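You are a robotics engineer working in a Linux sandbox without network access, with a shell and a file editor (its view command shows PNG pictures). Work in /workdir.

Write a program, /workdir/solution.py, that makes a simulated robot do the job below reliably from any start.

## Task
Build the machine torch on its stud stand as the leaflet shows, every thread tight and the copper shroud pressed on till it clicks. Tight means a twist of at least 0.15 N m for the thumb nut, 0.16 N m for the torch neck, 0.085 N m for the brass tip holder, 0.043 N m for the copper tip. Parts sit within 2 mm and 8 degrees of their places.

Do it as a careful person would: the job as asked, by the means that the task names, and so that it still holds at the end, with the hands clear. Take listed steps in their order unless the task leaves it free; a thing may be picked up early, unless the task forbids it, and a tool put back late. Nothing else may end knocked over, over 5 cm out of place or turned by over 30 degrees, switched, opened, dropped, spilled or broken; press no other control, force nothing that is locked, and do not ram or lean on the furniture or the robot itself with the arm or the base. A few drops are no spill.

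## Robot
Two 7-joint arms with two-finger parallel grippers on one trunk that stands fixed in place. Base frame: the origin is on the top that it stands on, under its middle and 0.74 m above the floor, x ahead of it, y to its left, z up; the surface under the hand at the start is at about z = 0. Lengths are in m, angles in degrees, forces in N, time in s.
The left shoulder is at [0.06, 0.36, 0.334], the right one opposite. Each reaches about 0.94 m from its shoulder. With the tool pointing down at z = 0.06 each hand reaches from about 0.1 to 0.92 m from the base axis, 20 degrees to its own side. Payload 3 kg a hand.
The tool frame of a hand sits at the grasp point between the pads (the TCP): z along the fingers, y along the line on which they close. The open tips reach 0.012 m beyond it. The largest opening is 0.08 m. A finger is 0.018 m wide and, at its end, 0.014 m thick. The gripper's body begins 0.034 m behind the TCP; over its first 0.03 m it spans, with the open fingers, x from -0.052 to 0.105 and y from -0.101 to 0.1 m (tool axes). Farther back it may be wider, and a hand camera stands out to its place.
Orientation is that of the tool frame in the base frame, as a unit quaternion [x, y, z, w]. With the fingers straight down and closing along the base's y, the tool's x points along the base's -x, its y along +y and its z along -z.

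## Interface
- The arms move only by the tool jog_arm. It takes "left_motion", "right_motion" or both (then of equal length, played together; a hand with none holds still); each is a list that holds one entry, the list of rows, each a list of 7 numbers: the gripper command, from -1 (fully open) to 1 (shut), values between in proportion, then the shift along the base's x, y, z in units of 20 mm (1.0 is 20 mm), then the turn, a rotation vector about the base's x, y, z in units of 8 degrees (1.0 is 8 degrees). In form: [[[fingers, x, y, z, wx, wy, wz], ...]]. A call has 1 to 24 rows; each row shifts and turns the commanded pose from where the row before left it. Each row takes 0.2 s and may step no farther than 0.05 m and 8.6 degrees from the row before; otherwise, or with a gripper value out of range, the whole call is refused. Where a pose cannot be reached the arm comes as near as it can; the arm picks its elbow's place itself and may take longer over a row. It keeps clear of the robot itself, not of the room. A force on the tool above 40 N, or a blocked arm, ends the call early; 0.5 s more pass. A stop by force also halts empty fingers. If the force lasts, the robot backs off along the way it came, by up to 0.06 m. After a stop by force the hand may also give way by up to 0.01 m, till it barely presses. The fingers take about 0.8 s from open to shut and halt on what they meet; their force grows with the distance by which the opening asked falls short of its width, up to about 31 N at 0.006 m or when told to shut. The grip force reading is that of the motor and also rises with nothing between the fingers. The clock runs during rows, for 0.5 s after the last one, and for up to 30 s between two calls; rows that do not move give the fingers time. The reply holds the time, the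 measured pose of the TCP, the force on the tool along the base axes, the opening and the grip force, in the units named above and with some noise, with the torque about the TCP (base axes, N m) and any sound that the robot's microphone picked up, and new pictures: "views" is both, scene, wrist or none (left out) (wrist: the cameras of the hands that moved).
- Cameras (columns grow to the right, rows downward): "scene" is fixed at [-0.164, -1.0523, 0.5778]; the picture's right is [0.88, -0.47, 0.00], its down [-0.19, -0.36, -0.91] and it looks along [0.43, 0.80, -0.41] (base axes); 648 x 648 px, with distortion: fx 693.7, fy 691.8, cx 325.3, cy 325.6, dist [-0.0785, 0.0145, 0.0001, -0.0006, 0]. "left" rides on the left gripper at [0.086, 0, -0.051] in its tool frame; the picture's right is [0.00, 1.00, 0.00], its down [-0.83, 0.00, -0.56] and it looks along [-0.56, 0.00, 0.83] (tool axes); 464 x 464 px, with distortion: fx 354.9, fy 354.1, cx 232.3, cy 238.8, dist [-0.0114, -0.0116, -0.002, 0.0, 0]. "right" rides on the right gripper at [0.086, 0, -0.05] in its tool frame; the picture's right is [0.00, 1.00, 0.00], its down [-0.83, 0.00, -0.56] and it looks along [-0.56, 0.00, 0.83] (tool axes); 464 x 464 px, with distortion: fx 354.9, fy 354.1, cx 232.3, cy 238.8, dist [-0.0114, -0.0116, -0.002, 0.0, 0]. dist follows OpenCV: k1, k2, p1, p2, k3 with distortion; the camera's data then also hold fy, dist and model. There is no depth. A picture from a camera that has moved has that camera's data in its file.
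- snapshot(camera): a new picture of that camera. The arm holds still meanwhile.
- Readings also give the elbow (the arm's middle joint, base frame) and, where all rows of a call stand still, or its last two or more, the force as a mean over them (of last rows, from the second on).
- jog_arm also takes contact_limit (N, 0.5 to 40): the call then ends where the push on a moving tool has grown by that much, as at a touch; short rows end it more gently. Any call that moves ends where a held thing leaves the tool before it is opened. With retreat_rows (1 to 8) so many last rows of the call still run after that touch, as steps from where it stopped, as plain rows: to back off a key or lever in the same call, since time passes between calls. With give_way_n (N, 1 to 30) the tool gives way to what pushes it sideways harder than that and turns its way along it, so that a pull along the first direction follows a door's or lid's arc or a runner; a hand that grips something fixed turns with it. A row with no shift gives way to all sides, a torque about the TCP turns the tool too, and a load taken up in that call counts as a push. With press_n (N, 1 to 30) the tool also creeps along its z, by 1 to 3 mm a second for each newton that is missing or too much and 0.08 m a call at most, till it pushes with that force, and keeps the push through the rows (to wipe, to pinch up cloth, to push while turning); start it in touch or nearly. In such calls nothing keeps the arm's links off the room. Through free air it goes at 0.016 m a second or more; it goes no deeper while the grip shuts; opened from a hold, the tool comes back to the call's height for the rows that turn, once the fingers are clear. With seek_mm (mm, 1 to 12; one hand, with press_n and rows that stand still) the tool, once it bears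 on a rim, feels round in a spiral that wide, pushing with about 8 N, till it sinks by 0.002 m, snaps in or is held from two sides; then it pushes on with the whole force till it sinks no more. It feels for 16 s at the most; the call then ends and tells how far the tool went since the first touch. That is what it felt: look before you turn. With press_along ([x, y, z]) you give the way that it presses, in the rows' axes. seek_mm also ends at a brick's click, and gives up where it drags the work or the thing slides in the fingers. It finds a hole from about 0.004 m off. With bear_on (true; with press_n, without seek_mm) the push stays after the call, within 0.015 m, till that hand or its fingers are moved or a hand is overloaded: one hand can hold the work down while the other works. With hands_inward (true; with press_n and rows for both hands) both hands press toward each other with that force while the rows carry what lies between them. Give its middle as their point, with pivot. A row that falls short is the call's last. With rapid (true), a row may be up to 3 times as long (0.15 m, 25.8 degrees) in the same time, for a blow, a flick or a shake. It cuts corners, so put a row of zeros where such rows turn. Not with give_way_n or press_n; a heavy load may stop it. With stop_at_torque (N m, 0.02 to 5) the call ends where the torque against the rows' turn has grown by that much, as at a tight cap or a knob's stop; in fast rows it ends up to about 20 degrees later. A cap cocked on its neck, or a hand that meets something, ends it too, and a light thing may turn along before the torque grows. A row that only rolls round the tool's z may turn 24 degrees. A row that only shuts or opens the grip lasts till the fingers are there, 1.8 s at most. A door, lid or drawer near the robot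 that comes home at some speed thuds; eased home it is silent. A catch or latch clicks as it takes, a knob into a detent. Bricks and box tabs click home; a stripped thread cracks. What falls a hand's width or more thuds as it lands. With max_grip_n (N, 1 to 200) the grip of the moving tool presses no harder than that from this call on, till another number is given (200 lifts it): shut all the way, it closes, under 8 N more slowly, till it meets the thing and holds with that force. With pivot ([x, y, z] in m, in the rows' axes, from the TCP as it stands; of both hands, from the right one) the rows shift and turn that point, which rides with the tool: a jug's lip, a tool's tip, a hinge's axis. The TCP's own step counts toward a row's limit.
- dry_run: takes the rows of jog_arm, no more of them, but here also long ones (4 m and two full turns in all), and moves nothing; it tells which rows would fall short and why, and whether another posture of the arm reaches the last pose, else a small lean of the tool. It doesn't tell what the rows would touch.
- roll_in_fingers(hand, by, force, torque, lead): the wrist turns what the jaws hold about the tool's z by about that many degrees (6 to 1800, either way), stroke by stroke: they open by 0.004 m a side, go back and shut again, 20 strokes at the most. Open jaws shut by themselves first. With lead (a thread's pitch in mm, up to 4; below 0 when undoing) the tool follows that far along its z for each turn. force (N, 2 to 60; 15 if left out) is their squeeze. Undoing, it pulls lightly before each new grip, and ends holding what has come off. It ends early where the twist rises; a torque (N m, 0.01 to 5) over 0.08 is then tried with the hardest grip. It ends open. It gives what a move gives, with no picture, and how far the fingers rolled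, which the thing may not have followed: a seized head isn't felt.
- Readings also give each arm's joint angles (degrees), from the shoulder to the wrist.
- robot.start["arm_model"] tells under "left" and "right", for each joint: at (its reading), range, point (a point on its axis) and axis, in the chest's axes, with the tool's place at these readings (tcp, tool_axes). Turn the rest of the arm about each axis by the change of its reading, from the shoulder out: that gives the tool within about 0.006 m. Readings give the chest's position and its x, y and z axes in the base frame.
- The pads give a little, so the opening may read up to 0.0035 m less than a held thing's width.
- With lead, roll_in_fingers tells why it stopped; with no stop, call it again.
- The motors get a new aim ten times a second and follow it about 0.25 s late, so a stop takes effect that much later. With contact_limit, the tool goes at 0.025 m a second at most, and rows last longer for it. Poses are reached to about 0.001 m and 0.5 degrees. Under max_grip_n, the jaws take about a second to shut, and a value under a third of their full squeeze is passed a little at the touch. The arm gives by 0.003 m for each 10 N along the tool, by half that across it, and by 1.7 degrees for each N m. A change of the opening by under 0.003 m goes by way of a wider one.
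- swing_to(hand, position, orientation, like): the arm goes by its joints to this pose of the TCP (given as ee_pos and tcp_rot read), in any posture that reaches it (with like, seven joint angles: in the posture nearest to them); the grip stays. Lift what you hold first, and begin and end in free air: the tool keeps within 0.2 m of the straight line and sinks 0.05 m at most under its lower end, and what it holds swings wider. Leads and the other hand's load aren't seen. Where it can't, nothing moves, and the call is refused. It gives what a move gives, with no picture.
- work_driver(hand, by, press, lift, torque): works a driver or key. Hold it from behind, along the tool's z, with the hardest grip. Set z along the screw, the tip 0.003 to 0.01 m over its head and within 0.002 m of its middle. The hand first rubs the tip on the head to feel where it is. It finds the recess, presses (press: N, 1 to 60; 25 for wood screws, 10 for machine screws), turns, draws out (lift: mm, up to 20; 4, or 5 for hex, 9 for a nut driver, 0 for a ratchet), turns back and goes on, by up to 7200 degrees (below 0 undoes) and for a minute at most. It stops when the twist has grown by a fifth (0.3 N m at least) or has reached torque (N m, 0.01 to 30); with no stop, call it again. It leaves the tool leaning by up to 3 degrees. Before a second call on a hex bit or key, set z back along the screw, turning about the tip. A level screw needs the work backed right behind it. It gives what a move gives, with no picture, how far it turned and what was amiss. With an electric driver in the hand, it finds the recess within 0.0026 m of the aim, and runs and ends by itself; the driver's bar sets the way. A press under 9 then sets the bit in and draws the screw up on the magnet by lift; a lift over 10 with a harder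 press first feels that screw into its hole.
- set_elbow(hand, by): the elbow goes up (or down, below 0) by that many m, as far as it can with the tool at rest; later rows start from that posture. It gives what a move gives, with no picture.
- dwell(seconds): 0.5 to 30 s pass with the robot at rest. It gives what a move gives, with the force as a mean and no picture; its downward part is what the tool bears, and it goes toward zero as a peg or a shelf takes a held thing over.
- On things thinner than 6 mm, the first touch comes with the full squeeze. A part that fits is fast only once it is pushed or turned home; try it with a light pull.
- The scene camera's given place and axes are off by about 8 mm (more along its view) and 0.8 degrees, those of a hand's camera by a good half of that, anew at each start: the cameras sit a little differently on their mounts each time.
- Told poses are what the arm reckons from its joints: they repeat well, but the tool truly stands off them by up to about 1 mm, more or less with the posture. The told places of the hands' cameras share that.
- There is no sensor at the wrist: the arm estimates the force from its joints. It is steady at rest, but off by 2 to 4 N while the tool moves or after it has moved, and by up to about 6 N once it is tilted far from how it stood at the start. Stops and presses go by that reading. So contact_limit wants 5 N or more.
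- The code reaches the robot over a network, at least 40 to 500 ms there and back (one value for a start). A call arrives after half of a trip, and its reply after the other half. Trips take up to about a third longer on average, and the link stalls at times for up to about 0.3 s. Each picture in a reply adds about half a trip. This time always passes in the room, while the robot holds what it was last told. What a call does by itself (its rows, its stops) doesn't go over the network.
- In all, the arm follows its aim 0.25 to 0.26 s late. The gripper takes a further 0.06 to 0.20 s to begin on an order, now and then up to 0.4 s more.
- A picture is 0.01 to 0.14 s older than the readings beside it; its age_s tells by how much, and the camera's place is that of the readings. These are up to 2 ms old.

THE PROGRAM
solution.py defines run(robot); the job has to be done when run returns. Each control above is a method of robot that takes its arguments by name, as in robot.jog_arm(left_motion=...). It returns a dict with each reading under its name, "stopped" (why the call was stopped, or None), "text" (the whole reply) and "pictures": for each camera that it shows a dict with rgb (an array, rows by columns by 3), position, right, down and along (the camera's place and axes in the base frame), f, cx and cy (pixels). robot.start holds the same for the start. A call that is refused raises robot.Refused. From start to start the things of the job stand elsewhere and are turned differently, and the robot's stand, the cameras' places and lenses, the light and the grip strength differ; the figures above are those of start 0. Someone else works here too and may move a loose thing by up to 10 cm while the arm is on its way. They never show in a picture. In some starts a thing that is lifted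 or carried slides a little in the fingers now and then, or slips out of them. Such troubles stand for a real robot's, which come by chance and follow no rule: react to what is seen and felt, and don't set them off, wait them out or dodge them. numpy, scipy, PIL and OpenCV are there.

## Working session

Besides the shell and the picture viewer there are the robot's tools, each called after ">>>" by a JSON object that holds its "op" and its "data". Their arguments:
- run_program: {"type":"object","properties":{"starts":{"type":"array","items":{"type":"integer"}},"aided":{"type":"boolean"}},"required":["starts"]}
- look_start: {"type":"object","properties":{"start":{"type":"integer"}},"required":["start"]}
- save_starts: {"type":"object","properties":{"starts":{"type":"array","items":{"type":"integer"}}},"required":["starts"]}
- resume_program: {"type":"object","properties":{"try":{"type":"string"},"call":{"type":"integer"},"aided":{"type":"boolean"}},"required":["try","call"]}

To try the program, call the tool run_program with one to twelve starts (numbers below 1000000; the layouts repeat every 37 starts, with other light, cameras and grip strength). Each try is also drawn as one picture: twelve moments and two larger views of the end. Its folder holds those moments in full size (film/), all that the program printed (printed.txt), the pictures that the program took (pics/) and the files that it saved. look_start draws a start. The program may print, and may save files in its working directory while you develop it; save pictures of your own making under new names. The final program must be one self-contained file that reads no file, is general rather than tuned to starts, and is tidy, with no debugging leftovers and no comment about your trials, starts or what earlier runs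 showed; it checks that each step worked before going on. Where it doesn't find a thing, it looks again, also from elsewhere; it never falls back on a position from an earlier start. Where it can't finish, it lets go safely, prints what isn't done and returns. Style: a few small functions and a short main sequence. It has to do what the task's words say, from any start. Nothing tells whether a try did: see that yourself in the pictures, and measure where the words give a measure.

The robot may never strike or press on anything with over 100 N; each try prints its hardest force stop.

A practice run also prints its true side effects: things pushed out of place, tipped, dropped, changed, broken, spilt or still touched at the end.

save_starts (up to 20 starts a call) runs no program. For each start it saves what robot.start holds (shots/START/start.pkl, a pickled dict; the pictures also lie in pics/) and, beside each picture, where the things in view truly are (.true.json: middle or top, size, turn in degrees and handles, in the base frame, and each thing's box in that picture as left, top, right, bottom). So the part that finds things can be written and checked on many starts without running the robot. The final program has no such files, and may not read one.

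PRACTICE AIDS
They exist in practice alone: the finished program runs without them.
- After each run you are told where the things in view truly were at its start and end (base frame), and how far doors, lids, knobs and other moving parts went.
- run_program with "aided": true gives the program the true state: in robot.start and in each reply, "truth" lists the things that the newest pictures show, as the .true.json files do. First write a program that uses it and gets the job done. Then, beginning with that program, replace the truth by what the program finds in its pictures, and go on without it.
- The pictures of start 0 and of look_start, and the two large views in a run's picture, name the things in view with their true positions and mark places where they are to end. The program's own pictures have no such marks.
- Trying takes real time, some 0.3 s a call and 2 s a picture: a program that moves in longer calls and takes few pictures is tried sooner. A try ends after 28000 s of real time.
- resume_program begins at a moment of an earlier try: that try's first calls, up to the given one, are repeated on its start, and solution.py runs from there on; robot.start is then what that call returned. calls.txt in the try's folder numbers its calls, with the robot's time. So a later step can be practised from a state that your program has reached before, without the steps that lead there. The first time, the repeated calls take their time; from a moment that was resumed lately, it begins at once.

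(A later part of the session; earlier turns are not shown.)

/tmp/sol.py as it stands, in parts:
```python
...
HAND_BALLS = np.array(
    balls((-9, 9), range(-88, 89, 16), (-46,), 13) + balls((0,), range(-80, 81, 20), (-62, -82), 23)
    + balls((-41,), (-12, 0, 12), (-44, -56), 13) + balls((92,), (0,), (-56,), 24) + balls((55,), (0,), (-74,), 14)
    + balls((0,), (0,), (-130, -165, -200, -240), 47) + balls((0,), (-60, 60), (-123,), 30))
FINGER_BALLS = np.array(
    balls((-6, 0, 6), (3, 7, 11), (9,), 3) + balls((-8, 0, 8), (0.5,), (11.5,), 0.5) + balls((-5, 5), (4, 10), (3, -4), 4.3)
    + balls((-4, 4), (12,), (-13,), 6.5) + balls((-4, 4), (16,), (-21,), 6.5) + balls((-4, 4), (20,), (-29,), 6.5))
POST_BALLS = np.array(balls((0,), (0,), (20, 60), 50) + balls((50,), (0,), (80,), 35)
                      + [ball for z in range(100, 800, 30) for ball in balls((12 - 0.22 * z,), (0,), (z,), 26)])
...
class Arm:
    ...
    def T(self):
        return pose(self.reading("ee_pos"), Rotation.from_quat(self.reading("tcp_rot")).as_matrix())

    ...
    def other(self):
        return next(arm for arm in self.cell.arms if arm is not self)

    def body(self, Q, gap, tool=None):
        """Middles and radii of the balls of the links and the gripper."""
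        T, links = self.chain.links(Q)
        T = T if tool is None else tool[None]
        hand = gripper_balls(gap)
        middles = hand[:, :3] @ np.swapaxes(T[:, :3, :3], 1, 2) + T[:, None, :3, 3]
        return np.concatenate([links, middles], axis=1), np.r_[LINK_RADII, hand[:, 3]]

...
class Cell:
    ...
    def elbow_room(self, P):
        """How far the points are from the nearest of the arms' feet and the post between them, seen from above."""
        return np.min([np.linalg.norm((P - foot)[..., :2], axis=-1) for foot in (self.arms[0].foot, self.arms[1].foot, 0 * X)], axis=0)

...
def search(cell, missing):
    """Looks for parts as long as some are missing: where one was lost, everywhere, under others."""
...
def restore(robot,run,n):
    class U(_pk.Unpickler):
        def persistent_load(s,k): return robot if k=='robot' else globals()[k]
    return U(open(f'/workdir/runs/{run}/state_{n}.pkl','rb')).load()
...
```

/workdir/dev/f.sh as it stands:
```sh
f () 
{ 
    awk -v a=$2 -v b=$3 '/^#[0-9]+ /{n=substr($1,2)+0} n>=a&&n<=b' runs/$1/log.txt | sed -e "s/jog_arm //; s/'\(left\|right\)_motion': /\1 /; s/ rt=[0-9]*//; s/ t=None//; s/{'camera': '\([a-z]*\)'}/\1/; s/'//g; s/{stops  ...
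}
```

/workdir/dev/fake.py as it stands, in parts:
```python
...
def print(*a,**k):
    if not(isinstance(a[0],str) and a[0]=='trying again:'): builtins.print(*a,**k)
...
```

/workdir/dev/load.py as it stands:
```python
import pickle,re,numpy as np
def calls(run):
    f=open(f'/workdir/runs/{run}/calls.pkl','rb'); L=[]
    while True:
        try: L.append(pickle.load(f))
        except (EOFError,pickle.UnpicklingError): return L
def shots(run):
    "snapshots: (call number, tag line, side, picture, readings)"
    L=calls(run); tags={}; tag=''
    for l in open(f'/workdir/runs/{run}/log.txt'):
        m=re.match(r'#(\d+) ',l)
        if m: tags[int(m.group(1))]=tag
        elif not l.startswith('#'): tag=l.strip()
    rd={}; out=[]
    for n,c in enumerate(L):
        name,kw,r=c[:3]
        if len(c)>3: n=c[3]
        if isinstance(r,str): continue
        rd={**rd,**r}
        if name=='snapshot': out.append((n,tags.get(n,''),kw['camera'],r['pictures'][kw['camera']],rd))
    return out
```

```bash
cd /workdir; cat dev/refus.py; cat dev/off.py; grep -ac "would meet the robot" runs/03[0-2]*/log.txt
```

```text
exec(open('/workdir/dev/off.py').read())
import glob
rows=[]
def pair(arm,q):
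    P,r=arm.body(q,arm.gap); P=P[0]; th,tr=arm.other.body(arm.other.q,arm.other.gap); out=[]
    for name,a,F,fr in (('own',16,P[:9],r[:9]),('other',7,th[0],tr),('post',7,POST_BALLS[:,:3],POST_BALLS[:,3])):
        d=np.linalg.norm(P[a:,None]-F[None],axis=2)-r[a:,None]-fr; i,j=np.unravel_index(d.argmin(),d.shape); out.append((round(d[i,j]*1000),name,int(i+a) if i+a<20 else int(i+a-len(r)),int(j)))
    return min(out)
for run in sorted(os.path.basename(r) for r in glob.glob('/workdir/runs/02[678]_*')):
    C={c[3]:c for c in calls(run)}
    states=sorted(int(f.split('_')[-1][:-4]) for f in glob.glob(f'/workdir/runs/{run}/state_*.pkl'))
    cell=None; n=0; rd={}
    seen=set()
    for l in open(f'/workdir/runs/{run}/log.txt'):
        m=re.match(r'#(\d+|-) .*?swing_to (left|right)\[(.*?)\]',l)
        if m and cell is not None:
            arm=cell.arms[m.group(2)=='right']; goal=np.array([float(v) for v in m.group(3).split(',')])
            ref=m.group(1)=='-'
            key=(m.group(2),tuple(goal[:6]//3),tuple(arm.q[:6]//3))
            if key not in seen:
                seen.add(key)
                arm.opening=arm.gap; arm.other.opening=arm.other.gap
                Q=np.linspace(arm.q,goal,12)
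                P,r=arm.body(Q,arm.gap)
                d=cell.distance(P[:,TRUNK_LINKS:],(),0.15)-r[TRUNK_LINKS:]
                nl=len(LINK_RADII)-TRUNK_LINKS
                T=arm.chain.forward(Q)[0]
                rows.append(dict(run=run,n=n,ref=ref,side=arm.side,goal=goal,q=arm.q,link=d[:,:nl].min(1),hand=d[:,nl:].min(1),rob=arm.robot_gap(Q),z=T[:,2,3],p=T[:,:3,3],slack=arm.chain.slack(Q),force=float(arm.reading('grasp_force')),pair=pair(arm,goal),head='head pan, tilt' in rd))
        m=re.match(r'#(\d+) ',l)
        if m:
            n=int(m.group(1)); rd.update({k:v for k,v in C[n][2].items() if k!='pictures'})
            if cell is not None: cell.readings.update(rd)
        if l.startswith('CHECKPOINT'):
            cell=restore(None,run,int(l.split()[-1]))[0]
pickle.dump(rows,open('/tmp/refus.pkl','wb'))
"offline access to solution.py and saved states"
import sys,runpy,pickle,time,os; sys.path.insert(0,'/workdir/dev')
from load import *
__name__='<run_path>'
import types; sys.modules['<run_path>']=types.ModuleType('x')
_s=os.environ.get('SOL','/tmp/sol.py'); exec(compile(open(_s).read(),_s,'exec'))
exec(open('/workdir/dev/viz.py').read())
note=print
def views_of(run,cell,ns=None):
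    out={}
    for n,tag,side,p,rd in shots(run):
        if ns is None or n in ns:
            cell.readings.update(rd); arm=[a for a in cell.arms if a.side==side][0]
            cell.call=lambda *a,**k:{'pictures':{side:p}}
            out[n]=look(arm); out[n].tool=arm.T; out[n].gap=arm.gap
    del cell.call
    return out
runs/030_start100/log.txt:2
runs/030_start101/log.txt:0
runs/030_start105/log.txt:0
runs/030_start108/log.txt:0
runs/030_start109/log.txt:0
runs/030_start75/log.txt:0
runs/030_start84/log.txt:0
runs/030_start85/log.txt:0
runs/030_start87/log.txt:4
runs/030_start93/log.txt:0
runs/030_start94/log.txt:0
runs/030_start95/log.txt:0
runs/031_start112/log.txt:0
runs/031_start115/log.txt:0
runs/031_start119/log.txt:2
runs/031_start121/log.txt:0
runs/031_start125/log.txt:0
runs/031_start127/log.txt:2
runs/031_start128/log.txt:2
runs/031_start134/log.txt:0
runs/031_start138/log.txt:0
runs/031_start140/log.txt:1
runs/031_start144/log.txt:0
runs/031_start145/log.txt:0
runs/032_start157/log.txt:20
runs/032_start158/log.txt:0
runs/032_start160/log.txt:1
runs/032_start163/log.txt:0
runs/032_start166/log.txt:0
runs/032_start170/log.txt:0
runs/032_start173/log.txt:2
runs/032_start175/log.txt:0
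runs/032_start178/log.txt:0
runs/032_start180/log.txt:0
runs/032_start182/log.txt:0
runs/032_start184/log.txt:3
```

```bash
cd /workdir; cat > dev/guard.py <<'EOF'
exec(open('/workdir/dev/off.py').read())
import glob
def label(i,n):
    if i<20: return f'L{i}'
    k=i-20-2*len(FINGER_BALLS)
    return 'fing' if k<0 else 'H'+str((HAND_BALLS[k,:3]*1000).round().astype(int).tolist())
def pairs(arm,top=2):
    P,r=arm.body(arm.q,arm.gap,arm.T); P=P[0]; th,tr=arm.other.body(arm.other.q,arm.other.gap,arm.other.T); out=[]
    for name,a,F,fr in (('own',16,P[:9],r[:9]),('other',7,th[0],tr),('post',7,POST_BALLS[:,:3],POST_BALLS[:,3])):
        d=np.linalg.norm(P[a:,None]-F[None],axis=2)-r[a:,None]-fr
        for lo,hi in ((0,20-a),(20-a,len(d))):
            i,j=np.unravel_index(d[lo:hi].argmin(),d[lo:hi].shape); i+=lo
            out.append((round(d[i,j]*1000),name,label(i+a,len(r)),label(j,0) if name!='post' else j,(P[i+a]*1000).round().astype(int).tolist()))
    return sorted(out)[:top]
rows=[]
for run in sorted(os.path.basename(r) for r in glob.glob('/workdir/runs/0[23][0-9]_*') if os.path.basename(r)[:3]>='028'):
    states=sorted(int(f.split('_')[-1][:-4]) for f in glob.glob(f'/workdir/runs/{run}/state_*.pkl'))
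    if not states: continue
    try: cell=restore(None,run,states[0])[0]
    except Exception as e: continue
    for c in calls(run):
        if not isinstance(c[2],dict): continue
        cell.readings.update({k:v for k,v in c[2].items() if k!='pictures'})
        if c[0] not in('jog_arm','swing_to'): continue
        side=c[1].get('hand') or ('left' if 'left_motion' in c[1] else 'right'); arm=cell.arms[side=='right']
        hit='would meet' in c[2]['text']
        if hit or cell.elbow_room(arm.T[:3,3])<0.19:
            m=re.search(r'would meet ([^;]*); short by ([0-9.]+)',c[2]['text'])
            rows.append(dict(run=run,n=c[3],side=side,hit=hit,what=m and m.groups(),q=arm.q,oq=arm.other.q,T=arm.T,gap=arm.gap,pairs=pairs(arm),aim=c[1]))
pickle.dump(rows,open('/tmp/guard.pkl','wb'))
for r in rows:
    if r['hit']: print(r['run'][:3]+r['run'][9:],r['n'],r['side'][0],r['what'] and r['what'][1],r['what'] and r['what'][0][:12],int(r['oq'][0]),r['pairs'])
EOF
time python3 dev/guard.py
```

```text
02937 199 l 0.004 the robot's  -94 [(31, 'other', 'H[9, 88, -46]', 'L2', [86, -249, 171]), (62, 'post', 'L18', np.int64(2), [104, -60, 206])]
02937 205 l 0.007 the robot's  -94 [(30, 'other', 'H[9, 88, -46]', 'L2', [84, -247, 159]), (47, 'other', 'L18', 'L6', [156, -206, 349])]
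02937 206 l 0.018 the robot's  -94 [(29, 'other', 'H[9, 88, -46]', 'L2', [83, -248, 158]), (46, 'other', 'L18', 'L6', [156, -207, 348])]
02937 207 l 0.008 the robot's  -94 [(29, 'other', 'H[9, 88, -46]', 'L2', [83, -248, 157]), (46, 'other', 'L18', 'L6', [156, -207, 348])]
02937 208 l 0.014 the robot's  -94 [(29, 'other', 'H[9, 88, -46]', 'L2', [83, -248, 157]), (46, 'other', 'L18', 'L6', [156, -207, 348])]
02937 209 l 0.01 the robot's  -94 [(29, 'other', 'H[9, 88, -46]', 'L2', [83, -248, 157]), (46, 'other', 'L18', 'L6', [156, -207, 348])]
02937 210 l 0.016 the robot's  -94 [(29, 'other', 'H[9, 88, -46]', 'L2', [83, -248, 157]), (46, 'other', 'L18', 'L6', [156, -207, 348])]
02937 215 l 0.007 the robot's  -94 [(29, 'other', 'H[9, 88, -46]', 'L2', [83, -248, 160]), (53, 'post', 'L18', np.int64(6), [69, -82, 219])]
02937 216 l 0.019 the robot's  -94 [(29, 'other', 'H[9, 88, -46]', 'L2', [83, -248, 160]), (53, 'post', 'L18', np.int64(6), [69, -82, 219])]
02937 368 l 0.012 the robot's  -94 [(23, 'other', 'H[92, 0, -56]', 'L3', [173, -322, 193]), (107, 'post', 'L18', np.int64(7), [129, -77, 257])]
02937 369 l 0.007 the robot's  -94 [(23, 'other', 'H[92, 0, -56]', 'L3', [173, -322, 193]), (107, 'post', 'L18', np.int64(7), [129, -77, 257])]
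02937 370 l 0.013 the robot's  -94 [(23, 'other', 'H[92, 0, -56]', 'L3', [173, -322, 193]), (107, 'post', 'L18', np.int64(7), [129, -77, 257])]
02937 376 l 0.029 the robot's  -94 [(24, 'other', 'H[9, -88, -46]', 'L2', [167, -384, 157]), (29, 'other', 'L18', 'L6', [212, -247, 342])]
02937 381 l 0.005 the robot's  -94 [(23, 'other', 'H[92, 0, -56]', 'L3', [174, -322, 198]), (135, 'post', 'L18', np.int64(2), [169, -69, 256])]
02937 382 l 0.016 the robot's  -94 [(24, 'other', 'H[92, 0, -56]', 'L3', [175, -321, 198]), (136, 'post', 'L18', np.int64(2), [170, -68, 256])]
02937 392 l 0.012 the robot's  -94 [(22, 'other', 'H[92, 0, -56]', 'L3', [172, -320, 192]), (93, 'post', 'L18', np.int64(7), [108, -85, 259])]
02937 393 l 0.009 the robot's  -94 [(22, 'other', 'H[92, 0, -56]', 'L3', [172, -320, 192]), (94, 'post', 'L18', np.int64(7), [108, -85, 260])]
02937 394 l 0.016 the robot's  -94 [(22, 'other', 'H[92, 0, -56]', 'L3', [172, -320, 192]), (94, 'post', 'L18', np.int64(7), [108, -85, 260])]
02937 400 l 0.029 the robot's  -94 [(24, 'other', 'H[9, -88, -46]', 'L2', [167, -385, 157]), (30, 'other', 'L18', 'L6', [212, -247, 341])]
02937 405 l 0.005 the robot's  -94 [(23, 'other', 'H[92, 0, -56]', 'L3', [174, -321, 198]), (135, 'post', 'L18', np.int64(2), [169, -68, 256])]
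02937 406 l 0.016 the robot's  -94 [(24, 'other', 'H[92, 0, -56]', 'L3', [175, -321, 198]), (135, 'post', 'L18', np.int64(2), [170, -68, 256])]
02937 622 r 0.0 the robot's  -100 [(15, 'own', 'L17', 'L6', [178, -215, 338]), (122, 'own', 'H[0, 0, -240]', 'L6', [291, -168, 314])]
02937 627 r 0.0 the robot's  -100 [(15, 'own', 'L17', 'L6', [178, -215, 338]), (122, 'own', 'H[0, 0, -240]', 'L6', [291, -168, 314])]
02937 645 r 0.0 the robot's  -100 [(13, 'own', 'L17', 'L6', [178, -216, 336]), (121, 'own', 'H[0, 0, -240]', 'L6', [289, -168, 313])]
02937 650 r 0.0 the robot's  -100 [(13, 'own', 'L17', 'L6', [178, -216, 336]), (121, 'own', 'H[0, 0, -240]', 'L6', [289, -168, 313])]
02937 670 r 0.0 the robot's  -100 [(12, 'own', 'L17', 'L6', [178, -218, 337]), (121, 'own', 'H[0, 0, -240]', 'L6', [290, -170, 314])]
02937 675 r 0.0 the robot's  -100 [(12, 'own', 'L17', 'L6', [179, -218, 337]), (121, 'own', 'H[0, 0, -240]', 'L6', [290, -170, 314])]
02937 1864 l 0.02 the other ar -70 [(-2, 'other', 'H[0, 60, -123]', 'L6', [193, -301, 285]), (38, 'other', 'L18', 'L6', [159, -192, 372])]
02948 101 l 0.001 the robot's  -78 [(28, 'other', 'H[0, 0, -240]', 'L6', [209, -235, 330]), (73, 'other', 'L18', 'L6', [117, -165, 285])]
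02948 102 l 0.001 the robot's  -78 [(29, 'other', 'H[0, 0, -240]', 'L6', [209, -235, 330]), (73, 'other', 'L18', 'L6', [118, -165, 285])]
02976 1279 l 0.004 the robot's  -81 [(19, 'other', 'L18', 'L6', [191, -248, 272]), (22, 'other', 'H[-41, 12, -44]', 'L0', [171, -337, 104])]
02976 1303 l 0.004 the robot's  -81 [(22, 'other', 'H[-41, -12, -44]', 'L0', [164, -315, 104]), (30, 'other', 'L18', 'L6', [180, -232, 266])]
02982 325 r 0.0 the robot's  -100 [(30, 'other', 'H[-9, 88, -46]', 'L2', [105, 252, 146]), (94, 'post', 'L15', np.int64(14), [74, 42, 451])]
02982 655 r 0.004 the robot's  -55 [(21, 'other', 'H[0, 0, -240]', 'L0', [141, 228, 82]), (55, 'post', 'H[0, 80, -82]', np.int64(2), [150, 51, 82])]
030100 278 r 0.0 the robot's  -89 [(28, 'other', 'H[0, 0, -240]', 'L4', [245, 287, 339]), (54, 'other', 'L18', 'L4', [167, 197, 306])]
030100 279 r 0.0 the robot's  -89 [(28, 'other', 'H[0, 0, -240]', 'L4', [245, 287, 339]), (54, 'other', 'L18', 'L4', [167, 197, 306])]
03087 768 l 0.008 the robot's  -86 [(12, 'other', 'L18', 'L6', [117, -231, 313]), (14, 'other', 'H[0, 0, -200]', 'L6', [223, -284, 298])]
03087 796 l 0.003 the robot's  -86 [(27, 'other', 'L18', 'L6', [167, -225, 290]), (28, 'other', 'H[-41, 12, -44]', 'L2', [170, -329, 124])]
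03087 824 l 0.007 the robot's  -86 [(25, 'other', 'L18', 'L6', [170, -227, 294]), (28, 'other', 'H[-41, 12, -44]', 'L2', [169, -327, 128])]
03087 851 l 0.004 the robot's  -86 [(28, 'other', 'H[-41, 0, -44]', 'L2', [168, -320, 128]), (35, 'other', 'L18', 'L6', [164, -216, 290])]
031119 283 r 0.0 the robot's  -58 [(24, 'other', 'H[0, 0, -240]', 'L4', [181, 205, 340]), (76, 'other', 'L18', 'L4', [84, 137, 306])]
031119 284 r 0.0 the robot's  -58 [(24, 'other', 'H[0, 0, -240]', 'L4', [181, 205, 340]), (76, 'other', 'L18', 'L4', [84, 137, 306])]
031127 880 l 0.0 the robot's  -121 [(28, 'other', 'H[-9, -88, -46]', 'L2', [162, -310, 157]), (69, 'other', 'L18', 'L5', [184, -226, 311])]
031127 881 l 0.0 the robot's  -121 [(28, 'other', 'H[-9, -88, -46]', 'L2', [162, -310, 157]), (69, 'other', 'L18', 'L5', [184, -226, 311])]
031128 374 r 0.0 the robot's  -58 [(25, 'other', 'H[0, 0, -240]', 'L4', [185, 207, 342]), (75, 'other', 'L18', 'L4', [88, 139, 309])]
031128 375 r 0.0 the robot's  -58 [(25, 'other', 'H[0, 0, -240]', 'L4', [185, 207, 342]), (75, 'other', 'L18', 'L4', [87, 139, 309])]
031140 982 l 0.0 the robot's  -89 [(26, 'other', 'H[-9, -88, -46]', 'L2', [157, -307, 160]), (44, 'other', 'L18', 'L6', [195, -218, 307])]
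032157 127 l 0.011 the robot's  -119 [(10, 'other', 'L18', 'L6', [206, -320, 282]), (20, 'other', 'fing', 'L0', [170, -372, 50])]
032157 160 l 0.012 the robot's  -120 [(18, 'other', 'L18', 'L6', [209, -311, 282]), (19, 'other', 'fing', 'L0', [172, -361, 54])]
032157 194 l 0.012 the robot's  -120 [(16, 'other', 'L18', 'L6', [211, -306, 303]), (23, 'other', 'fing', 'L0', [170, -370, 74])]
032157 841 l 0.012 the robot's  -120 [(19, 'other', 'L18', 'L6', [209, -311, 280]), (20, 'other', 'fing', 'L0', [173, -361, 52])]
032157 878 l 0.012 the robot's  -120 [(19, 'other', 'fing', 'L0', [172, -360, 53]), (23, 'other', 'L18', 'L6', [209, -305, 280])]
032157 912 l 0.004 the robot's  -120 [(22, 'other', 'fing', 'L0', [171, -359, 78]), (26, 'other', 'L18', 'L6', [211, -293, 301])]
032157 913 l 0.004 the robot's  -120 [(22, 'other', 'fing', 'L0', [171, -359, 77]), (26, 'other', 'L18', 'L6', [211, -293, 301])]
032157 945 l 0.012 the robot's  -120 [(8, 'other', 'L18', 'L6', [198, -313, 285]), (18, 'other', 'fing', 'L0', [171, -358, 54])]
032157 979 l 0.005 the robot's  -120 [(16, 'other', 'fing', 'L0', [167, -359, 70]), (22, 'other', 'L18', 'L6', [229, -321, 297])]
032157 1012 l 0.011 the robot's  -120 [(9, 'other', 'L18', 'L6', [210, -319, 297]), (22, 'other', 'fing', 'L0', [171, -370, 65])]
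032157 1051 l 0.012 the robot's  -120 [(9, 'other', 'L18', 'L6', [208, -315, 299]), (22, 'other', 'fing', 'L0', [171, -370, 68])]
032157 1085 l 0.012 the robot's  -120 [(19, 'other', 'fing', 'L0', [172, -361, 53]), (36, 'other', 'L18', 'L6', [217, -296, 274])]
032157 1120 l 0.009 the robot's  -120 [(5, 'other', 'L18', 'L6', [208, -321, 302]), (22, 'other', 'fing', 'L0', [171, -369, 69])]
032157 1155 l 0.012 the robot's  -120 [(18, 'other', 'L18', 'L6', [210, -302, 303]), (23, 'other', 'fing', 'L0', [172, -359, 78])]
032157 1190 l 0.005 the robot's  -120 [(21, 'other', 'fing', 'L0', [171, -359, 74]), (27, 'other', 'L18', 'L6', [210, -291, 296])]
032157 1191 l 0.004 the robot's  -120 [(21, 'other', 'fing', 'L0', [171, -359, 75]), (27, 'other', 'L18', 'L6', [210, -291, 296])]
032157 1226 l 0.012 the robot's  -120 [(13, 'other', 'L18', 'L6', [210, -312, 300]), (22, 'other', 'fing', 'L0', [170, -370, 70])]
032157 1261 l 0.012 the robot's  -120 [(18, 'other', 'L18', 'L6', [212, -304, 301]), (22, 'other', 'fing', 'L0', [173, -359, 75])]
032157 1295 l 0.012 the robot's  -120 [(8, 'other', 'L18', 'L6', [209, -318, 300]), (22, 'other', 'fing', 'L0', [171, -369, 68])]
032157 1329 l 0.012 the robot's  -121 [(18, 'other', 'L18', 'L6', [210, -304, 300]), (22, 'other', 'fing', 'L0', [173, -359, 74])]
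032160 1092 l 0.0 the robot's  -83 [(28, 'other', 'H[9, -88, -46]', 'L2', [170, -329, 153]), (60, 'other', 'L18', 'L6', [168, -182, 315])]
032173 273 r 0.0 the robot's  -50 [(20, 'other', 'H[0, 0, -240]', 'L4', [190, 214, 354]), (54, 'other', 'L18', 'L4', [91, 148, 320])]
032173 1051 l 0.012 the robot's  -63 [(21, 'other', 'H[92, 0, -56]', 'L2', [144, -276, 130]), (26, 'post', 'L10', np.int64(16), [-39, 96, 507])]
032184 434 l 0.0 the robot's  -83 [(22, 'other', 'H[0, 0, -240]', 'L6', [235, -274, 342]), (32, 'other', 'L18', 'L6', [136, -206, 309])]
032184 435 l 0.0 the robot's  -83 [(22, 'other', 'H[0, 0, -240]', 'L6', [235, -274, 342]), (32, 'other', 'L18', 'L6', [137, -206, 309])]
032184 436 l 0.0 the robot's  -83 [(22, 'other', 'H[0, 0, -240]', 'L6', [235, -274, 342]), (32, 'other', 'L18', 'L6', [137, -206, 309])]
real	0m20.050s
user	0m14.889s
sys	0m3.659s
```

```bash
cd /workdir; cat > /tmp/g.py <<'EOF'
import pickle,collections,numpy as np
rows=pickle.load(open('/tmp/guard.pkl','rb'))
D=collections.defaultdict(list)
for r in rows:
    for p in r['pairs']:
        if p[0]<34:
            a=p[2]; a=a if a[0]!='H' else ('end' if abs(eval(a[1:])[1])>70 else 'cam' if eval(a[1:])[0]>50 else 'back' if eval(a[1:])[0]==-41 else 'wrist' if eval(a[1:])[2]<-110 else 'body')
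            D[(p[1],a,str(p[3]) if p[1]!='post' else 'p')].append((p[0],r['hit']))
for k in sorted(D):
    ok=sorted(g for g,h in D[k] if not h); hit=sorted(g for g,h in D[k] if h)
    print(k,'ok',ok[:8],len(ok),'hit',sorted(set(hit)))
EOF
python3 /tmp/g.py
```

```text
('other', 'L18', 'L3') ok [27, 27, 28, 31, 31] 5 hit []
('other', 'L18', 'L4') ok [9, 11, 13, 15, 16, 21, 21, 21] 60 hit []
('other', 'L18', 'L6') ok [5, 5, 8, 8, 8, 8, 8, 9] 205 hit [5, 8, 9, 10, 12, 13, 16, 18, 19, 22, 23, 25, 26, 27, 29, 30, 32]
('other', 'back', 'L0') ok [16, 16, 16, 17, 17, 17, 17, 17] 88 hit [22]
('other', 'back', 'L2') ok [25, 28, 28, 28, 28, 28, 29, 30] 18 hit [28]
('other', 'back', 'L3') ok [30] 1 hit []
('other', 'back', 'L6') ok [21, 26, 26, 26, 31] 5 hit []
('other', 'cam', 'L0') ok [14, 15] 2 hit []
('other', 'cam', 'L2') ok [12, 15, 18, 21, 21, 22, 24, 24] 27 hit [21]
('other', 'cam', 'L3') ok [22, 23, 25, 25, 27, 28, 28, 29] 9 hit [22, 23, 24]
('other', 'cam', 'L4') ok [28, 31] 2 hit []
('other', 'cam', 'L6') ok [24, 26, 29, 32, 33] 5 hit []
('other', 'end', 'L0') ok [25, 25, 27, 28, 29, 29, 30, 30] 14 hit []
('other', 'end', 'L2') ok [21, 21, 25, 25, 29, 30, 30, 31] 10 hit [24, 26, 28, 29, 30, 31]
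('other', 'end', 'L3') ok [20, 20, 21, 21, 21, 21, 21, 22] 31 hit []
('other', 'end', 'L6') ok [31, 31] 2 hit []
('other', 'fing', 'L0') ok [16, 18, 18, 19, 19, 19, 19, 19] 62 hit [16, 18, 19, 20, 21, 22, 23]
('other', 'wrist', 'L0') ok [] 0 hit [21]
('other', 'wrist', 'L4') ok [16, 16, 17, 18, 22, 22, 23, 25] 21 hit [20, 24, 25, 28]
('other', 'wrist', 'L6') ok [12, 12, 13, 13, 13, 14, 14, 14] 61 hit [-2, 14, 22, 28, 29]
('own', 'L17', 'L6') ok [] 0 hit [12, 13, 15]
('own', 'back', 'L0') ok [30, 30, 33] 3 hit []
('own', 'cam', 'L2') ok [28, 29, 29, 30, 30, 30, 33] 7 hit []
('own', 'cam', 'L3') ok [32] 1 hit []
('own', 'end', 'L0') ok [25, 28, 29] 3 hit []
('own', 'fing', 'L0') ok [18, 26, 29, 30, 30, 31] 6 hit []
('post', 'L10', 'p') ok [26, 26] 2 hit [26]
('post', 'L12', 'p') ok [33] 1 hit []
('post', 'L14', 'p') ok [28] 1 hit []
('post', 'L16', 'p') ok [33, 33] 2 hit []
('post', 'L18', 'p') ok [14, 14, 15, 15, 15, 15, 15, 16] 82 hit []
('post', 'back', 'p') ok [17, 17, 18, 18, 18, 18, 19, 19] 77 hit []
('post', 'cam', 'p') ok [27, 27, 27, 27, 28, 29, 32, 32] 10 hit []
('post', 'end', 'p') ok [12, 18, 18, 19, 19, 20, 20, 21] 35 hit []
('post', 'fing', 'p') ok [31] 1 hit []
('post', 'wrist', 'p') ok [26, 26, 26, 26, 26, 26, 26, 27] 10 hit []
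```

```bash
cd /workdir; cat > /tmp/g.py <<'EOF'
import pickle,collections,numpy as np
np.set_printoptions(precision=2,suppress=True,linewidth=200)
rows=pickle.load(open('/tmp/guard.pkl','rb'))
for r in rows:
    T=r['T']; foot=np.array([0.06,-0.36 if T[1,3]<0 else 0.36,0]); d=(T[:3,3]-foot)*1000
    if np.hypot(*d[:2])<134 and d[2]<110:
        u=d[:2]/np.hypot(*d[:2]); t=np.array([-u[1],u[0]]); M=np.array([[*u,0],[*t,0],[0,0,1]])
        print(r['run'][:3]+r['run'][9:],r['n'],r['side'][0],'HIT' if r['hit'] else '   ',r['what'] and r['what'][1],'rad',round(np.hypot(*d[:2]),1),'bear',round(np.degrees(np.arctan2(u[1],u[0]))),'z',round(d[2]),'gap',round(r['gap']*1000),'tz',M@T[:3,2],'tx',M@T[:3,0],[(p[0],p[2],p[3]) for p in r['pairs']])
EOF
python3 /tmp/g.py | awk '{k=$1" "$7" "$11; if(k!=l)print; l=k}' | cut -c1-220
```

```text
02937 252 r     None rad 133.1 bear -5 z 68 gap 26 tz [-0.81 -0.11 -0.57] tx [-0.58 -0.02  0.82] [(29, 'fing', 'L0'), (126, 'L19', 'L3')]
02976 1278 l     None rad 130.9 bear 17 z 51 gap 36 tz [-0.5   0.06 -0.87] tx [ 0.86 -0.1  -0.5 ] [(18, 'L18', 'L6'), (27, 'fing', 'L0')]
02976 1279 l HIT 0.004 rad 127.3 bear 17 z 45 gap 36 tz [-0.5   0.06 -0.87] tx [ 0.86 -0.11 -0.5 ] [(19, 'L18', 'L6'), (22, 'H[-41, 12, -44]', 'L0')]
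02976 1280 l     None rad 127.3 bear 17 z 45 gap 42 tz [-0.5   0.06 -0.87] tx [ 0.86 -0.11 -0.5 ] [(19, 'L18', 'L6'), (22, 'H[-41, 12, -44]', 'L0')]
02976 1303 l HIT 0.004 rad 126.9 bear 18 z 45 gap 36 tz [-0.5  -0.03 -0.87] tx [ 0.86  0.05 -0.5 ] [(22, 'H[-41, -12, -44]', 'L0'), (30, 'L18', 'L6')]
02976 1304 l     None rad 127.2 bear 17 z 45 gap 42 tz [-0.5  -0.04 -0.87] tx [ 0.86  0.06 -0.5 ] [(22, 'H[-41, -12, -44]', 'L0'), (31, 'L18', 'L6')]
030101 229 r     None rad 124.1 bear -35 z 50 gap 17 tz [-0.81  0.14 -0.57] tx [-0.57  0.1   0.82] [(18, 'fing', 'L0'), (58, 'L18', 'L4')]
032157 126 l     None rad 126.7 bear -15 z 57 gap 38 tz [-0.49 -0.1  -0.87] tx [ 0.85  0.19 -0.5 ] [(9, 'L18', 'L6'), (21, 'fing', 'L0')]
032157 127 l HIT 0.011 rad 126.0 bear -14 z 56 gap 38 tz [-0.49 -0.1  -0.87] tx [ 0.85  0.18 -0.5 ] [(10, 'L18', 'L6'), (20, 'fing', 'L0')]
032157 128 l     None rad 126.0 bear -14 z 56 gap 44 tz [-0.49 -0.1  -0.87] tx [ 0.85  0.18 -0.5 ] [(10, 'L18', 'L6'), (20, 'fing', 'L0')]
032157 160 l HIT 0.012 rad 126.5 bear -14 z 58 gap 38 tz [-0.48 -0.13 -0.86] tx [ 0.83  0.23 -0.5 ] [(18, 'L18', 'L6'), (19, 'fing', 'L0')]
032157 161 l     None rad 126.4 bear -14 z 58 gap 44 tz [-0.48 -0.13 -0.86] tx [ 0.83  0.23 -0.5 ] [(18, 'L18', 'L6'), (19, 'fing', 'L0')]
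032157 194 l HIT 0.012 rad 126.6 bear -13 z 80 gap 38 tz [-0.48 -0.12 -0.87] tx [ 0.84  0.21 -0.5 ] [(16, 'L18', 'L6'), (23, 'fing', 'L0')]
032157 195 l     None rad 126.6 bear -13 z 80 gap 44 tz [-0.48 -0.12 -0.87] tx [ 0.84  0.21 -0.5 ] [(16, 'L18', 'L6'), (23, 'fing', 'L0')]
032157 841 l HIT 0.012 rad 126.6 bear -14 z 57 gap 38 tz [-0.49 -0.13 -0.86] tx [ 0.83  0.22 -0.5 ] [(19, 'L18', 'L6'), (20, 'fing', 'L0')]
032157 842 l     None rad 126.6 bear -14 z 57 gap 44 tz [-0.49 -0.13 -0.86] tx [ 0.83  0.22 -0.5 ] [(19, 'L18', 'L6'), (20, 'fing', 'L0')]
032157 878 l HIT 0.012 rad 127.3 bear -13 z 58 gap 38 tz [-0.48 -0.15 -0.87] tx [ 0.83  0.26 -0.5 ] [(19, 'fing', 'L0'), (23, 'L18', 'L6')]
032157 879 l     None rad 127.3 bear -13 z 58 gap 44 tz [-0.48 -0.15 -0.87] tx [ 0.83  0.26 -0.5 ] [(19, 'fing', 'L0'), (23, 'L18', 'L6')]
032157 912 l HIT 0.004 rad 127.3 bear -12 z 83 gap 38 tz [-0.47 -0.16 -0.87] tx [ 0.82  0.29 -0.5 ] [(22, 'fing', 'L0'), (26, 'L18', 'L6')]
032157 913 l HIT 0.004 rad 127.6 bear -12 z 82 gap 38 tz [-0.47 -0.16 -0.87] tx [ 0.82  0.29 -0.5 ] [(22, 'fing', 'L0'), (26, 'L18', 'L6')]
032157 914 l     None rad 127.5 bear -12 z 82 gap 44 tz [-0.47 -0.16 -0.87] tx [ 0.82  0.29 -0.5 ] [(21, 'fing', 'L0'), (26, 'L18', 'L6')]
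032157 945 l HIT 0.012 rad 127.7 bear -12 z 59 gap 38 tz [-0.47 -0.16 -0.87] tx [ 0.81  0.29 -0.5 ] [(8, 'L18', 'L6'), (18, 'fing', 'L0')]
032157 946 l     None rad 127.7 bear -12 z 59 gap 44 tz [-0.47 -0.16 -0.87] tx [ 0.81  0.29 -0.5 ] [(8, 'L18', 'L6'), (18, 'fing', 'L0')]
032157 979 l HIT 0.005 rad 123.1 bear -13 z 73 gap 38 tz [-0.61 -0.2  -0.77] tx [ 0.73  0.24 -0.64] [(16, 'fing', 'L0'), (22, 'L18', 'L6')]
032157 980 l     None rad 123.3 bear -13 z 74 gap 44 tz [-0.61 -0.2  -0.77] tx [ 0.73  0.24 -0.64] [(16, 'fing', 'L0'), (22, 'L18', 'L6')]
032157 1012 l HIT 0.011 rad 126.2 bear -14 z 71 gap 38 tz [-0.49 -0.08 -0.87] tx [ 0.86  0.14 -0.5 ] [(9, 'L18', 'L6'), (22, 'fing', 'L0')]
032157 1013 l     None rad 126.1 bear -14 z 71 gap 44 tz [-0.49 -0.08 -0.87] tx [ 0.86  0.14 -0.5 ] [(9, 'L18', 'L6'), (22, 'fing', 'L0')]
032157 1051 l HIT 0.012 rad 126.3 bear -13 z 74 gap 38 tz [-0.49 -0.1  -0.87] tx [ 0.85  0.17 -0.5 ] [(9, 'L18', 'L6'), (22, 'fing', 'L0')]
032157 1052 l     None rad 126.3 bear -13 z 74 gap 44 tz [-0.49 -0.1  -0.86] tx [ 0.85  0.17 -0.5 ] [(9, 'L18', 'L6'), (22, 'fing', 'L0')]
032157 1085 l HIT 0.012 rad 127.0 bear -14 z 58 gap 38 tz [-0.48 -0.14 -0.87] tx [ 0.83  0.25 -0.5 ] [(19, 'fing', 'L0'), (36, 'L18', 'L6')]
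032157 1086 l     None rad 127.0 bear -14 z 58 gap 44 tz [-0.48 -0.14 -0.87] tx [ 0.83  0.25 -0.5 ] [(19, 'fing', 'L0'), (36, 'L18', 'L6')]
032157 1120 l HIT 0.009 rad 125.5 bear -14 z 75 gap 38 tz [-0.49 -0.08 -0.87] tx [ 0.86  0.14 -0.5 ] [(5, 'L18', 'L6'), (22, 'fing', 'L0')]
032157 1121 l     None rad 125.7 bear -14 z 75 gap 44 tz [-0.49 -0.08 -0.87] tx [ 0.86  0.14 -0.5 ] [(5, 'L18', 'L6'), (23, 'fing', 'L0')]
032157 1155 l HIT 0.012 rad 126.7 bear -13 z 83 gap 38 tz [-0.48 -0.14 -0.86] tx [ 0.83  0.24 -0.5 ] [(18, 'L18', 'L6'), (23, 'fing', 'L0')]
032157 1156 l     None rad 126.7 bear -13 z 83 gap 44 tz [-0.48 -0.13 -0.87] tx [ 0.83  0.23 -0.5 ] [(17, 'L18', 'L6'), (23, 'fing', 'L0')]
032157 1190 l HIT 0.005 rad 127.8 bear -12 z 79 gap 38 tz [-0.47 -0.18 -0.86] tx [ 0.81  0.31 -0.5 ] [(21, 'fing', 'L0'), (27, 'L18', 'L6')]
032157 1191 l HIT 0.004 rad 128.0 bear -12 z 79 gap 38 tz [-0.47 -0.18 -0.86] tx [ 0.81  0.31 -0.5 ] [(21, 'fing', 'L0'), (27, 'L18', 'L6')]
032157 1192 l     None rad 128.0 bear -12 z 79 gap 44 tz [-0.47 -0.18 -0.86] tx [ 0.81  0.31 -0.5 ] [(20, 'fing', 'L0'), (27, 'L18', 'L6')]
032157 1226 l HIT 0.012 rad 126.1 bear -13 z 76 gap 38 tz [-0.49 -0.11 -0.86] tx [ 0.84  0.19 -0.5 ] [(13, 'L18', 'L6'), (22, 'fing', 'L0')]
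032157 1227 l     None rad 126.1 bear -13 z 76 gap 44 tz [-0.49 -0.11 -0.86] tx [ 0.84  0.19 -0.5 ] [(13, 'L18', 'L6'), (22, 'fing', 'L0')]
032157 1261 l HIT 0.012 rad 126.9 bear -13 z 79 gap 38 tz [-0.49 -0.13 -0.86] tx [ 0.83  0.23 -0.5 ] [(18, 'L18', 'L6'), (22, 'fing', 'L0')]
032157 1262 l     None rad 126.9 bear -13 z 79 gap 44 tz [-0.49 -0.13 -0.86] tx [ 0.83  0.23 -0.5 ] [(18, 'L18', 'L6'), (22, 'fing', 'L0')]
032157 1295 l HIT 0.012 rad 126.0 bear -14 z 74 gap 38 tz [-0.49 -0.09 -0.87] tx [ 0.85  0.15 -0.5 ] [(8, 'L18', 'L6'), (22, 'fing', 'L0')]
032157 1296 l     None rad 126.0 bear -14 z 74 gap 44 tz [-0.49 -0.09 -0.87] tx [ 0.85  0.15 -0.5 ] [(8, 'L18', 'L6'), (22, 'fing', 'L0')]
032157 1329 l HIT 0.012 rad 126.6 bear -13 z 79 gap 38 tz [-0.48 -0.13 -0.87] tx [ 0.84  0.23 -0.5 ] [(18, 'L18', 'L6'), (22, 'fing', 'L0')]
032157 1330 l     None rad 126.7 bear -13 z 79 gap 44 tz [-0.48 -0.13 -0.87] tx [ 0.84  0.23 -0.5 ] [(18, 'L18', 'L6'), (22, 'fing', 'L0')]
032173 470 r     None rad 131.4 bear -24 z 98 gap 26 tz [-0.54 -0.   -0.84] tx [ 0.78 -0.37 -0.5 ] [(33, 'fing', 'L0'), (64, 'L18', 'L4')]
```

```bash
cd /workdir; grep -av "^#" runs/032_start158/log.txt | grep -av THING | grep -av "refresh.* False" | cut -c1-190 | tail -110
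```

```text
ASIDE copper tip [ 0.18  -0.36   0.014]
   refresh copper tip True 0.67 [ 179.9 -359.5   14.7] [-0.   0.2  0.2] 0 <-0 0 -0 t0/0>
ASIDE copper tip [ 0.18  -0.36   0.014]
   refresh torch neck True 0.67 [ 356.2 -249.6   54.9] [ 0.3  6.4 -0.2] 0 <0 0 -0 t0/0>
PICK torch neck left 6.0 30.0 [ 2.   0.  72.9] 30
   home_in 0.69 0.53 [ 0.  -0.2 -0.9] [-0.4  0.1  0. ] <0 0 -1 t0/0>
   home_in 0.66 0.63 [ 0.  -0.  -0.9] [-0.2 -0.1 -0.2] <0 0 -1 t0/0>
   check_grip 0.73 0.82 [ 0.1  0.3 -0.1] [ 0.3  0.2 -0.3] -0.0  <0 1 -1 t0/1>
RAKE copper tip left [69. 36.  0. 98. 62. 53. 92.] [ 43. -74.   0.] 25 47
   check_grip 0.66 0.75 [-0.7  0.3 -0.7] [-0.8  0.1 -0.7] -0.1  <-1 0 -0 t25/24>
   check_grip 0.35 0.79 [ 2.2 -0.3  1.7] [ 0.9 -0.2  0.3] 4.6 TURNED <-0 0 -1 t28/28>
   refresh copper tip True 0.58 [ 222.1 -423.5    4.7] [ 2.2  5.3 -9.8] 90 <0 0 -0 t90/90>
ASIDE copper tip [ 0.222 -0.424  0.005]
RAKE shove copper tip right [  72. -102.    0.] [ 0.91 -0.07 -0.41]
   refresh copper tip True 0.0 [ 290.9 -522.2    4.9] [ 0.  -0.4 -0. ] 90 <41 -82 -0 t90/90>
MISHAP the copper tip is not where it was
ASIDE gas diffuser [ 0.303 -0.152  0.018]
   refresh gas diffuser True 0.86 [ 302.8 -151.4   18.1] [0.1 0.3 0. ] 0 <-0 1 0 t0/0>
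PICK gas diffuser right 5.2 10.0 [ 4.7  0.  18.9] 10
   home_in 0.83 0.8 [ 0.2 -0.  -0.1] [ 0.  -0.   0.4] <-0 1 0 t0/0>
   home_in 0.81 0.75 [ 0.2 -0.  -0. ] [ 0.  -0.   0.5] <0 1 0 t0/0>
   check_grip 0.64 0.62 [-0.   0.4  0.3] [-0.2  0.4  0.3] -0.7  <-0 1 0 t0/0>
CHECKPOINT mount insulating plate cpu=197 382
   refresh insulating plate True 0.79 [232.4 120.5  23.3] [ 0.  -0.   1.4] 0 <-1 1 0 t0/0>
PICK insulating plate right 2.7 0.0 [-14.   0.  10.] 0
   home_in 0.89 0.92 [-0.1  0.2  0.5] [-0. -0.  0.] <-1 1 1 t0/0>
   home_in 0.89 0.89 [-0.1  0.2  0.4] [-0.  0.  0.] <-1 1 1 t0/0>
MISHAP the insulating plate slipped out of the fingers
   refresh insulating plate True 0.82 [231.1 120.4  23.6] [-0.1 -0.   0.9] 0 <-1 0 1 t0/0>
PICK insulating plate right 4.8 0.0 [-14.   0.   9.] 0
   home_in 0.89 0.93 [ 0.  -0.2  0. ] [-0.  -0.   0.1] <-1 0 1 t0/0>
   home_in 0.9 0.92 [ 0.2 -0.1 -0.1] [-0.  -0.   0.1] <-1 0 1 t0/0>
   check_grip 0.54 0.72 [-0.   0.2  0.1] [-0.3  0.3  0.3] 0.1  <-1 0 -0 t0/0>
PUT insulating plate right [ 48.  -5.   1. 165.   0.  19. -42.]
   check_grip 0.71 0.72 [-0.   0.5  0.5] [-0.1  0.5  0.5] -0.1  <-1 1 0 t0/0>
   as seen 2 0.69 [-0.3  0.3  0.9] [-0.   -0.   -0.16]
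   check_grip 0.74 0.76 [-0.   0.1  0.2] [-0.1  0.1  0.3] 0.1  <-1 1 0 t0/0>
   as seen 3 0.72 [-0.3  0.3  0.9] [-0.   -0.   -0.16]
   lower 3.5 of 62.8 [ 0.3 -0.3]
   check_grip 0.69 0.8 [-0.  -0.4  0.3] [-0.1 -0.4  0.5] 0.3 TURNED <-0 -0 -0 t0/0>
   sought 2.5 [0.4 0.3]
   as seen 1 0.73 [-0.2  0.6  0.2] [-0.   -0.   -0.08]
   in place 0.84 [ 0.4 -0.2  1.2] 0.3 <0 -0 1 t0/0>
CHECKPOINT mount spring housing cpu=216 453
   refresh spring housing True 0.85 [190.5 257.1  20.6] [0.2 0.2 0.5] 0 <-1 0 1 t0/0>
PICK spring housing right 3.5 -10.0 [-14.7   0.   18.9] 10
   home_in 0.85 0.87 [-0.2 -0.3 -0.2] [-0.  -0.   0.1] <-1 -0 0 t0/0>
   home_in 0.85 0.85 [-0.2 -0.3  0.1] [-0.   0.   0.1] <-1 -0 1 t0/0>
   check_grip 0.81 0.84 [-0.3  0.5 -0.2] [-0.5  0.5 -0.1] 0.2  <-1 -0 1 t0/0>
PUT spring housing right [ 46.  -8.   6. 168.  30.  14. -67.]
   check_grip 0.84 0.85 [-0.2  0.3  0.4] [-0.3  0.3  0.5] 0.2  <-1 0 0 t0/0>
   as seen 2 0.58 [-0.4  0.3  1. ] [-0.    0.   -0.16]
   check_grip 0.86 0.86 [-0.1 -0.5  0.2] [-0.1 -0.5  0.3] 0.0  <-0 1 0 t0/0>
   as seen 3 0.68 [-0.3  0.4  0.8] [-0.   -0.   -0.14]
   lower 0.7 of 54.9 [-0.4  0.6]
   as seen 1 0.65 [-0.3  0.8  0.3] [-0.   -0.   -0.11]
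   in place 0.87 [-0.6 -0.3  1. ] 0.1 <-0 -0 1 t0/0>
CHECKPOINT mount die spring cpu=228 496
   refresh die spring True 0.57 [387.6 248.   24. ] [ 0.1 -0.6 -0.3] 0 <-0 -0 -0 t0/0>
PICK die spring left 2.0 180.0 [ 0.   0.  -2.5] 0
   home_in 0.63 0.68 [ 0.3  0.2 -0.3] [-0.  -0.   0.3] <-0 0 -0 t180/0>
   home_in 0.58 0.5 [ 0.3  0.2 -0.2] [-0.  -0.   0.4] <-0 0 -0 t180/0>
   check_grip 0.59 0.6 [-0.  -0.1 -0.9] [-0.1 -0.1 -0.9] -0.3  <0 0 0 t180/1>
PUT die spring left [  62.   14.    0.  134.    0.   32. -193.]
   check_grip 0.71 0.75 [ 0.   0.5 -1.5] [ 0.1  0.5 -1.5] 0.7  <-0 -0 1 t180/0>
   as seen 2 0.79 [-1.   0.9 -0. ] [-0.    0.   -0.04]
   check_grip 0.5 0.59 [-0.   0.  -1.9] [ 0.2  0.  -1.8] 1.7  <-0 -1 1 t180/0>
   as seen 3 0.79 [-0.9  0.9  0.1] [-0.    0.    0.05]
   lower 1.8 of 11.8 [ 0.2 -0.4]
   as seen 1 0.84 [-0.8  0.8  0.6] [-0.    0.    0.06]
   in place 0.62 [-0.1  0.  -1. ] 0.2 <-0 0 -1 t0/0>
CHECKPOINT mount die spring cpu=237 540
   refresh die spring True 0.47 [304.4 287.3  22.9] [0.7 0.3 0.1] 0 <-1 0 -1 t0/0>
PICK die spring right 3.3 0.0 [ 0.   0.  26.5] 0
   home_in 0.67 0.67 [-0.2  0.2  1. ] [ 0.  -0.  -0.3] <-1 1 -0 t0/0>
   home_in 0.64 0.62 [-0.2  0.2  1. ] [ 0.  -0.  -0.4] <-1 1 -0 t0/0>
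   check_grip 0.56 0.67 [ 0.  1. -1.] [ 0.2  0.9 -1.1] 1.6  <-1 -0 1 t0/1>
PUT die spring right [ 47. -10.   3. 167.   1.  23.  80.]
   check_grip 0.57 0.71 [ 0.  -0.1 -1. ] [ 0.2 -0.1 -1.2] 1.8  <-0 0 1 t0/0>
   as seen 2 0.73 [-0.7  0.9  1.3] [ 0.   -0.   -0.04]
   check_grip 0.57 0.69 [ 0.   0.1 -0.1] [ 0.2  0.1 -0.2] 1.6  <0 0 1 t0/0>
   as seen 3 0.74 [-0.6  1.   0.9] [0. 0. 0.]
   lower -0.7 of 11.8 [-0.   0.4]
   as seen 1 0.75 [0.2 0.8 0.3] [ 0.   0.  -0.1]
   in place 0.61 [-1.   0.2 -0.6] 0.7 <-0 0 -1 t1/0>
CHECKPOINT mount die spring cpu=246 589
   refresh die spring True 0.69 [312.5 354.5  11.9] [ 0.3  0.1 -0.1] 0 <-0 0 -0 t0/0>
PICK die spring right 2.8 0.0 [ 0.   0.  26.5] 0
   home_in 0.68 0.54 [0.1 0.  1.1] [-0.  -0.  -0.1] <-0 0 1 t0/0>
   home_in 0.62 0.54 [ 0.2 -0.   1.1] [-0.  -0.  -0.2] <-0 0 1 t0/0>
   check_grip 0.61 0.59 [ 0.  -1.  -1.4] [ 0.3 -1.1 -1.7] 2.1  <1 1 2 t0/1>
PUT die spring right [ 48.  -4.   3. 159.   1.  24.  81.]
   check_grip 0.53 0.7 [ 0.  -0.  -0.4] [-0.4  0.1  1. ] -2.6  <0 0 0 t0/0>
   as seen 2 0.68 [-0.8  1.1  1.3] [ 0.    0.   -0.03]
   check_grip 0.57 0.69 [ 0.   0.2 -1. ] [-0.7  0.1  0.3] -4.2  <-0 0 1 t0/0>
   as seen 3 0.66 [-0.5  1.2  1.2] [ 0.    0.   -0.13]
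   lower -1.0 of 11.8 [ 0.1 -0.1]
   as seen 1 0.77 [0.  0.8 0.1] [ 0.   -0.   -0.05]
   in place 0.63 [-0.7  0.4 -1. ] 0.5 <-0 0 -1 t1/0>
CHECKPOINT mount die spring cpu=255 640
   refresh die spring True 0.58 [502.9 182.7  11.8] [ 2.  -0.3 -0.2] 0 <-0 1 -0 t0/0>
PICK die spring left 1.6 0.0 [ 0.   0.  26.5] 0
   home_in 0.56 0.44 [-0.1  0.  -0.4] [ 0.  -0.  -0.1] <-0 1 -0 t0/0>
   home_in 0.38 0.03 [-0.1  0.  -0.4] [ 0.  -0.  -0.1] <-18 93 -0 t0/0>
MISHAP the die spring is not where it was
   refresh die spring True 0.0 [502.8 182.5  12. ] [ 0.  -0.2 -0. ] 0 <-18 92 -0 t0/0>
MISHAP the die spring is not where it was
   refresh die spring True 0.18 [518.6  92.   12.1] [-1.8 -2.7 -1. ] 15 <-2 2 0 t15/0>
MISHAP the die spring is not where it was
END cpu=315
```

```bash
cd /workdir; . dev/f.sh; f 032_start158 640 810 160 | grep -aE "snapshot|^[A-Z ]" | grep -av "refresh.*False" | awk '/snapshot/{printf "%s ",$1; next}{print ""; print}' | cut -c1-400; cat dev/sh.py
```

```text
#640 
   as seen 1 0.77 [0.  0.8 0.1] [ 0.   -0.   -0.05]

   in place 0.63 [-0.7  0.4 -1. ] 0.5 <-0 0 -1 t1/0>

CHECKPOINT mount die spring cpu=255 640
#647 #649 
   refresh die spring True 0.58 [502.9 182.7  11.8] [ 2.  -0.3 -0.2] 0 <-0 1 -0 t0/0>

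PICK die spring left 1.6 0.0 [ 0.   0.  26.5] 0
#654 #657 
   home_in 0.56 0.44 [-0.1  0.  -0.4] [ 0.  -0.  -0.1] <-0 1 -0 t0/0>
#659 
   home_in 0.38 0.03 [-0.1  0.  -0.4] [ 0.  -0.  -0.1] <-18 93 -0 t0/0>

MISHAP the die spring is not where it was
#663 #665 
   refresh die spring True 0.0 [502.8 182.5  12. ] [ 0.  -0.2 -0. ] 0 <-18 92 -0 t0/0>

MISHAP the die spring is not where it was
#667 #671 
   refresh die spring True 0.18 [518.6  92.   12.1] [-1.8 -2.7 -1. ] 15 <-2 2 0 t15/0>

MISHAP the die spring is not where it was
#673 #675 #679 #681 #683 #686 #688 #690 #692 #694 #696 #698 #704 #706 #708 #710 #712 #714 #716 #718 #720 #722 #724 #726 #728 #730 #732 #734 #736 #738 #745 #747 #749 #751 #753 #755 #757 #759 #761 #763 #765 #767 #769 #771 #773 #775 #777 #780 #785 #787 #789 #791 #793 #795 #797 #799 #802 
END cpu=315
import sys; sys.path.insert(0,'/workdir/dev')
from load import *
import cv2
run=sys.argv[1]; S=shots(run); want=[int(a) for a in sys.argv[2].split(',')] if len(sys.argv)>2 and sys.argv[2]!='all' else [s[0] for s in S]
z=float(sys.argv[3]) if len(sys.argv)>3 else 1; cols=int(sys.argv[4]) if len(sys.argv)>4 else 3
T=[]
for n,tag,side,p,rd in S:
    if n in want:
        im=(255*(p['rgb'][:,:,::-1]/255.)**0.7).astype('uint8')
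        if p['down'][2]>0: im=im[::-1,::-1]
        im=cv2.resize(im,(int(464*z),)*2,interpolation=cv2.INTER_AREA if z<1 else cv2.INTER_CUBIC); cv2.putText(im,f'{n} {side}',(3,14),0,0.5,(0,255,255),1); T.append(im)
cols=min(cols,len(T))
while len(T)%cols: T.append(T[0]*0)
cv2.imwrite('/tmp/a.png',np.vstack([np.hstack(T[i:i+cols]) for i in range(0,len(T),cols)]))
```

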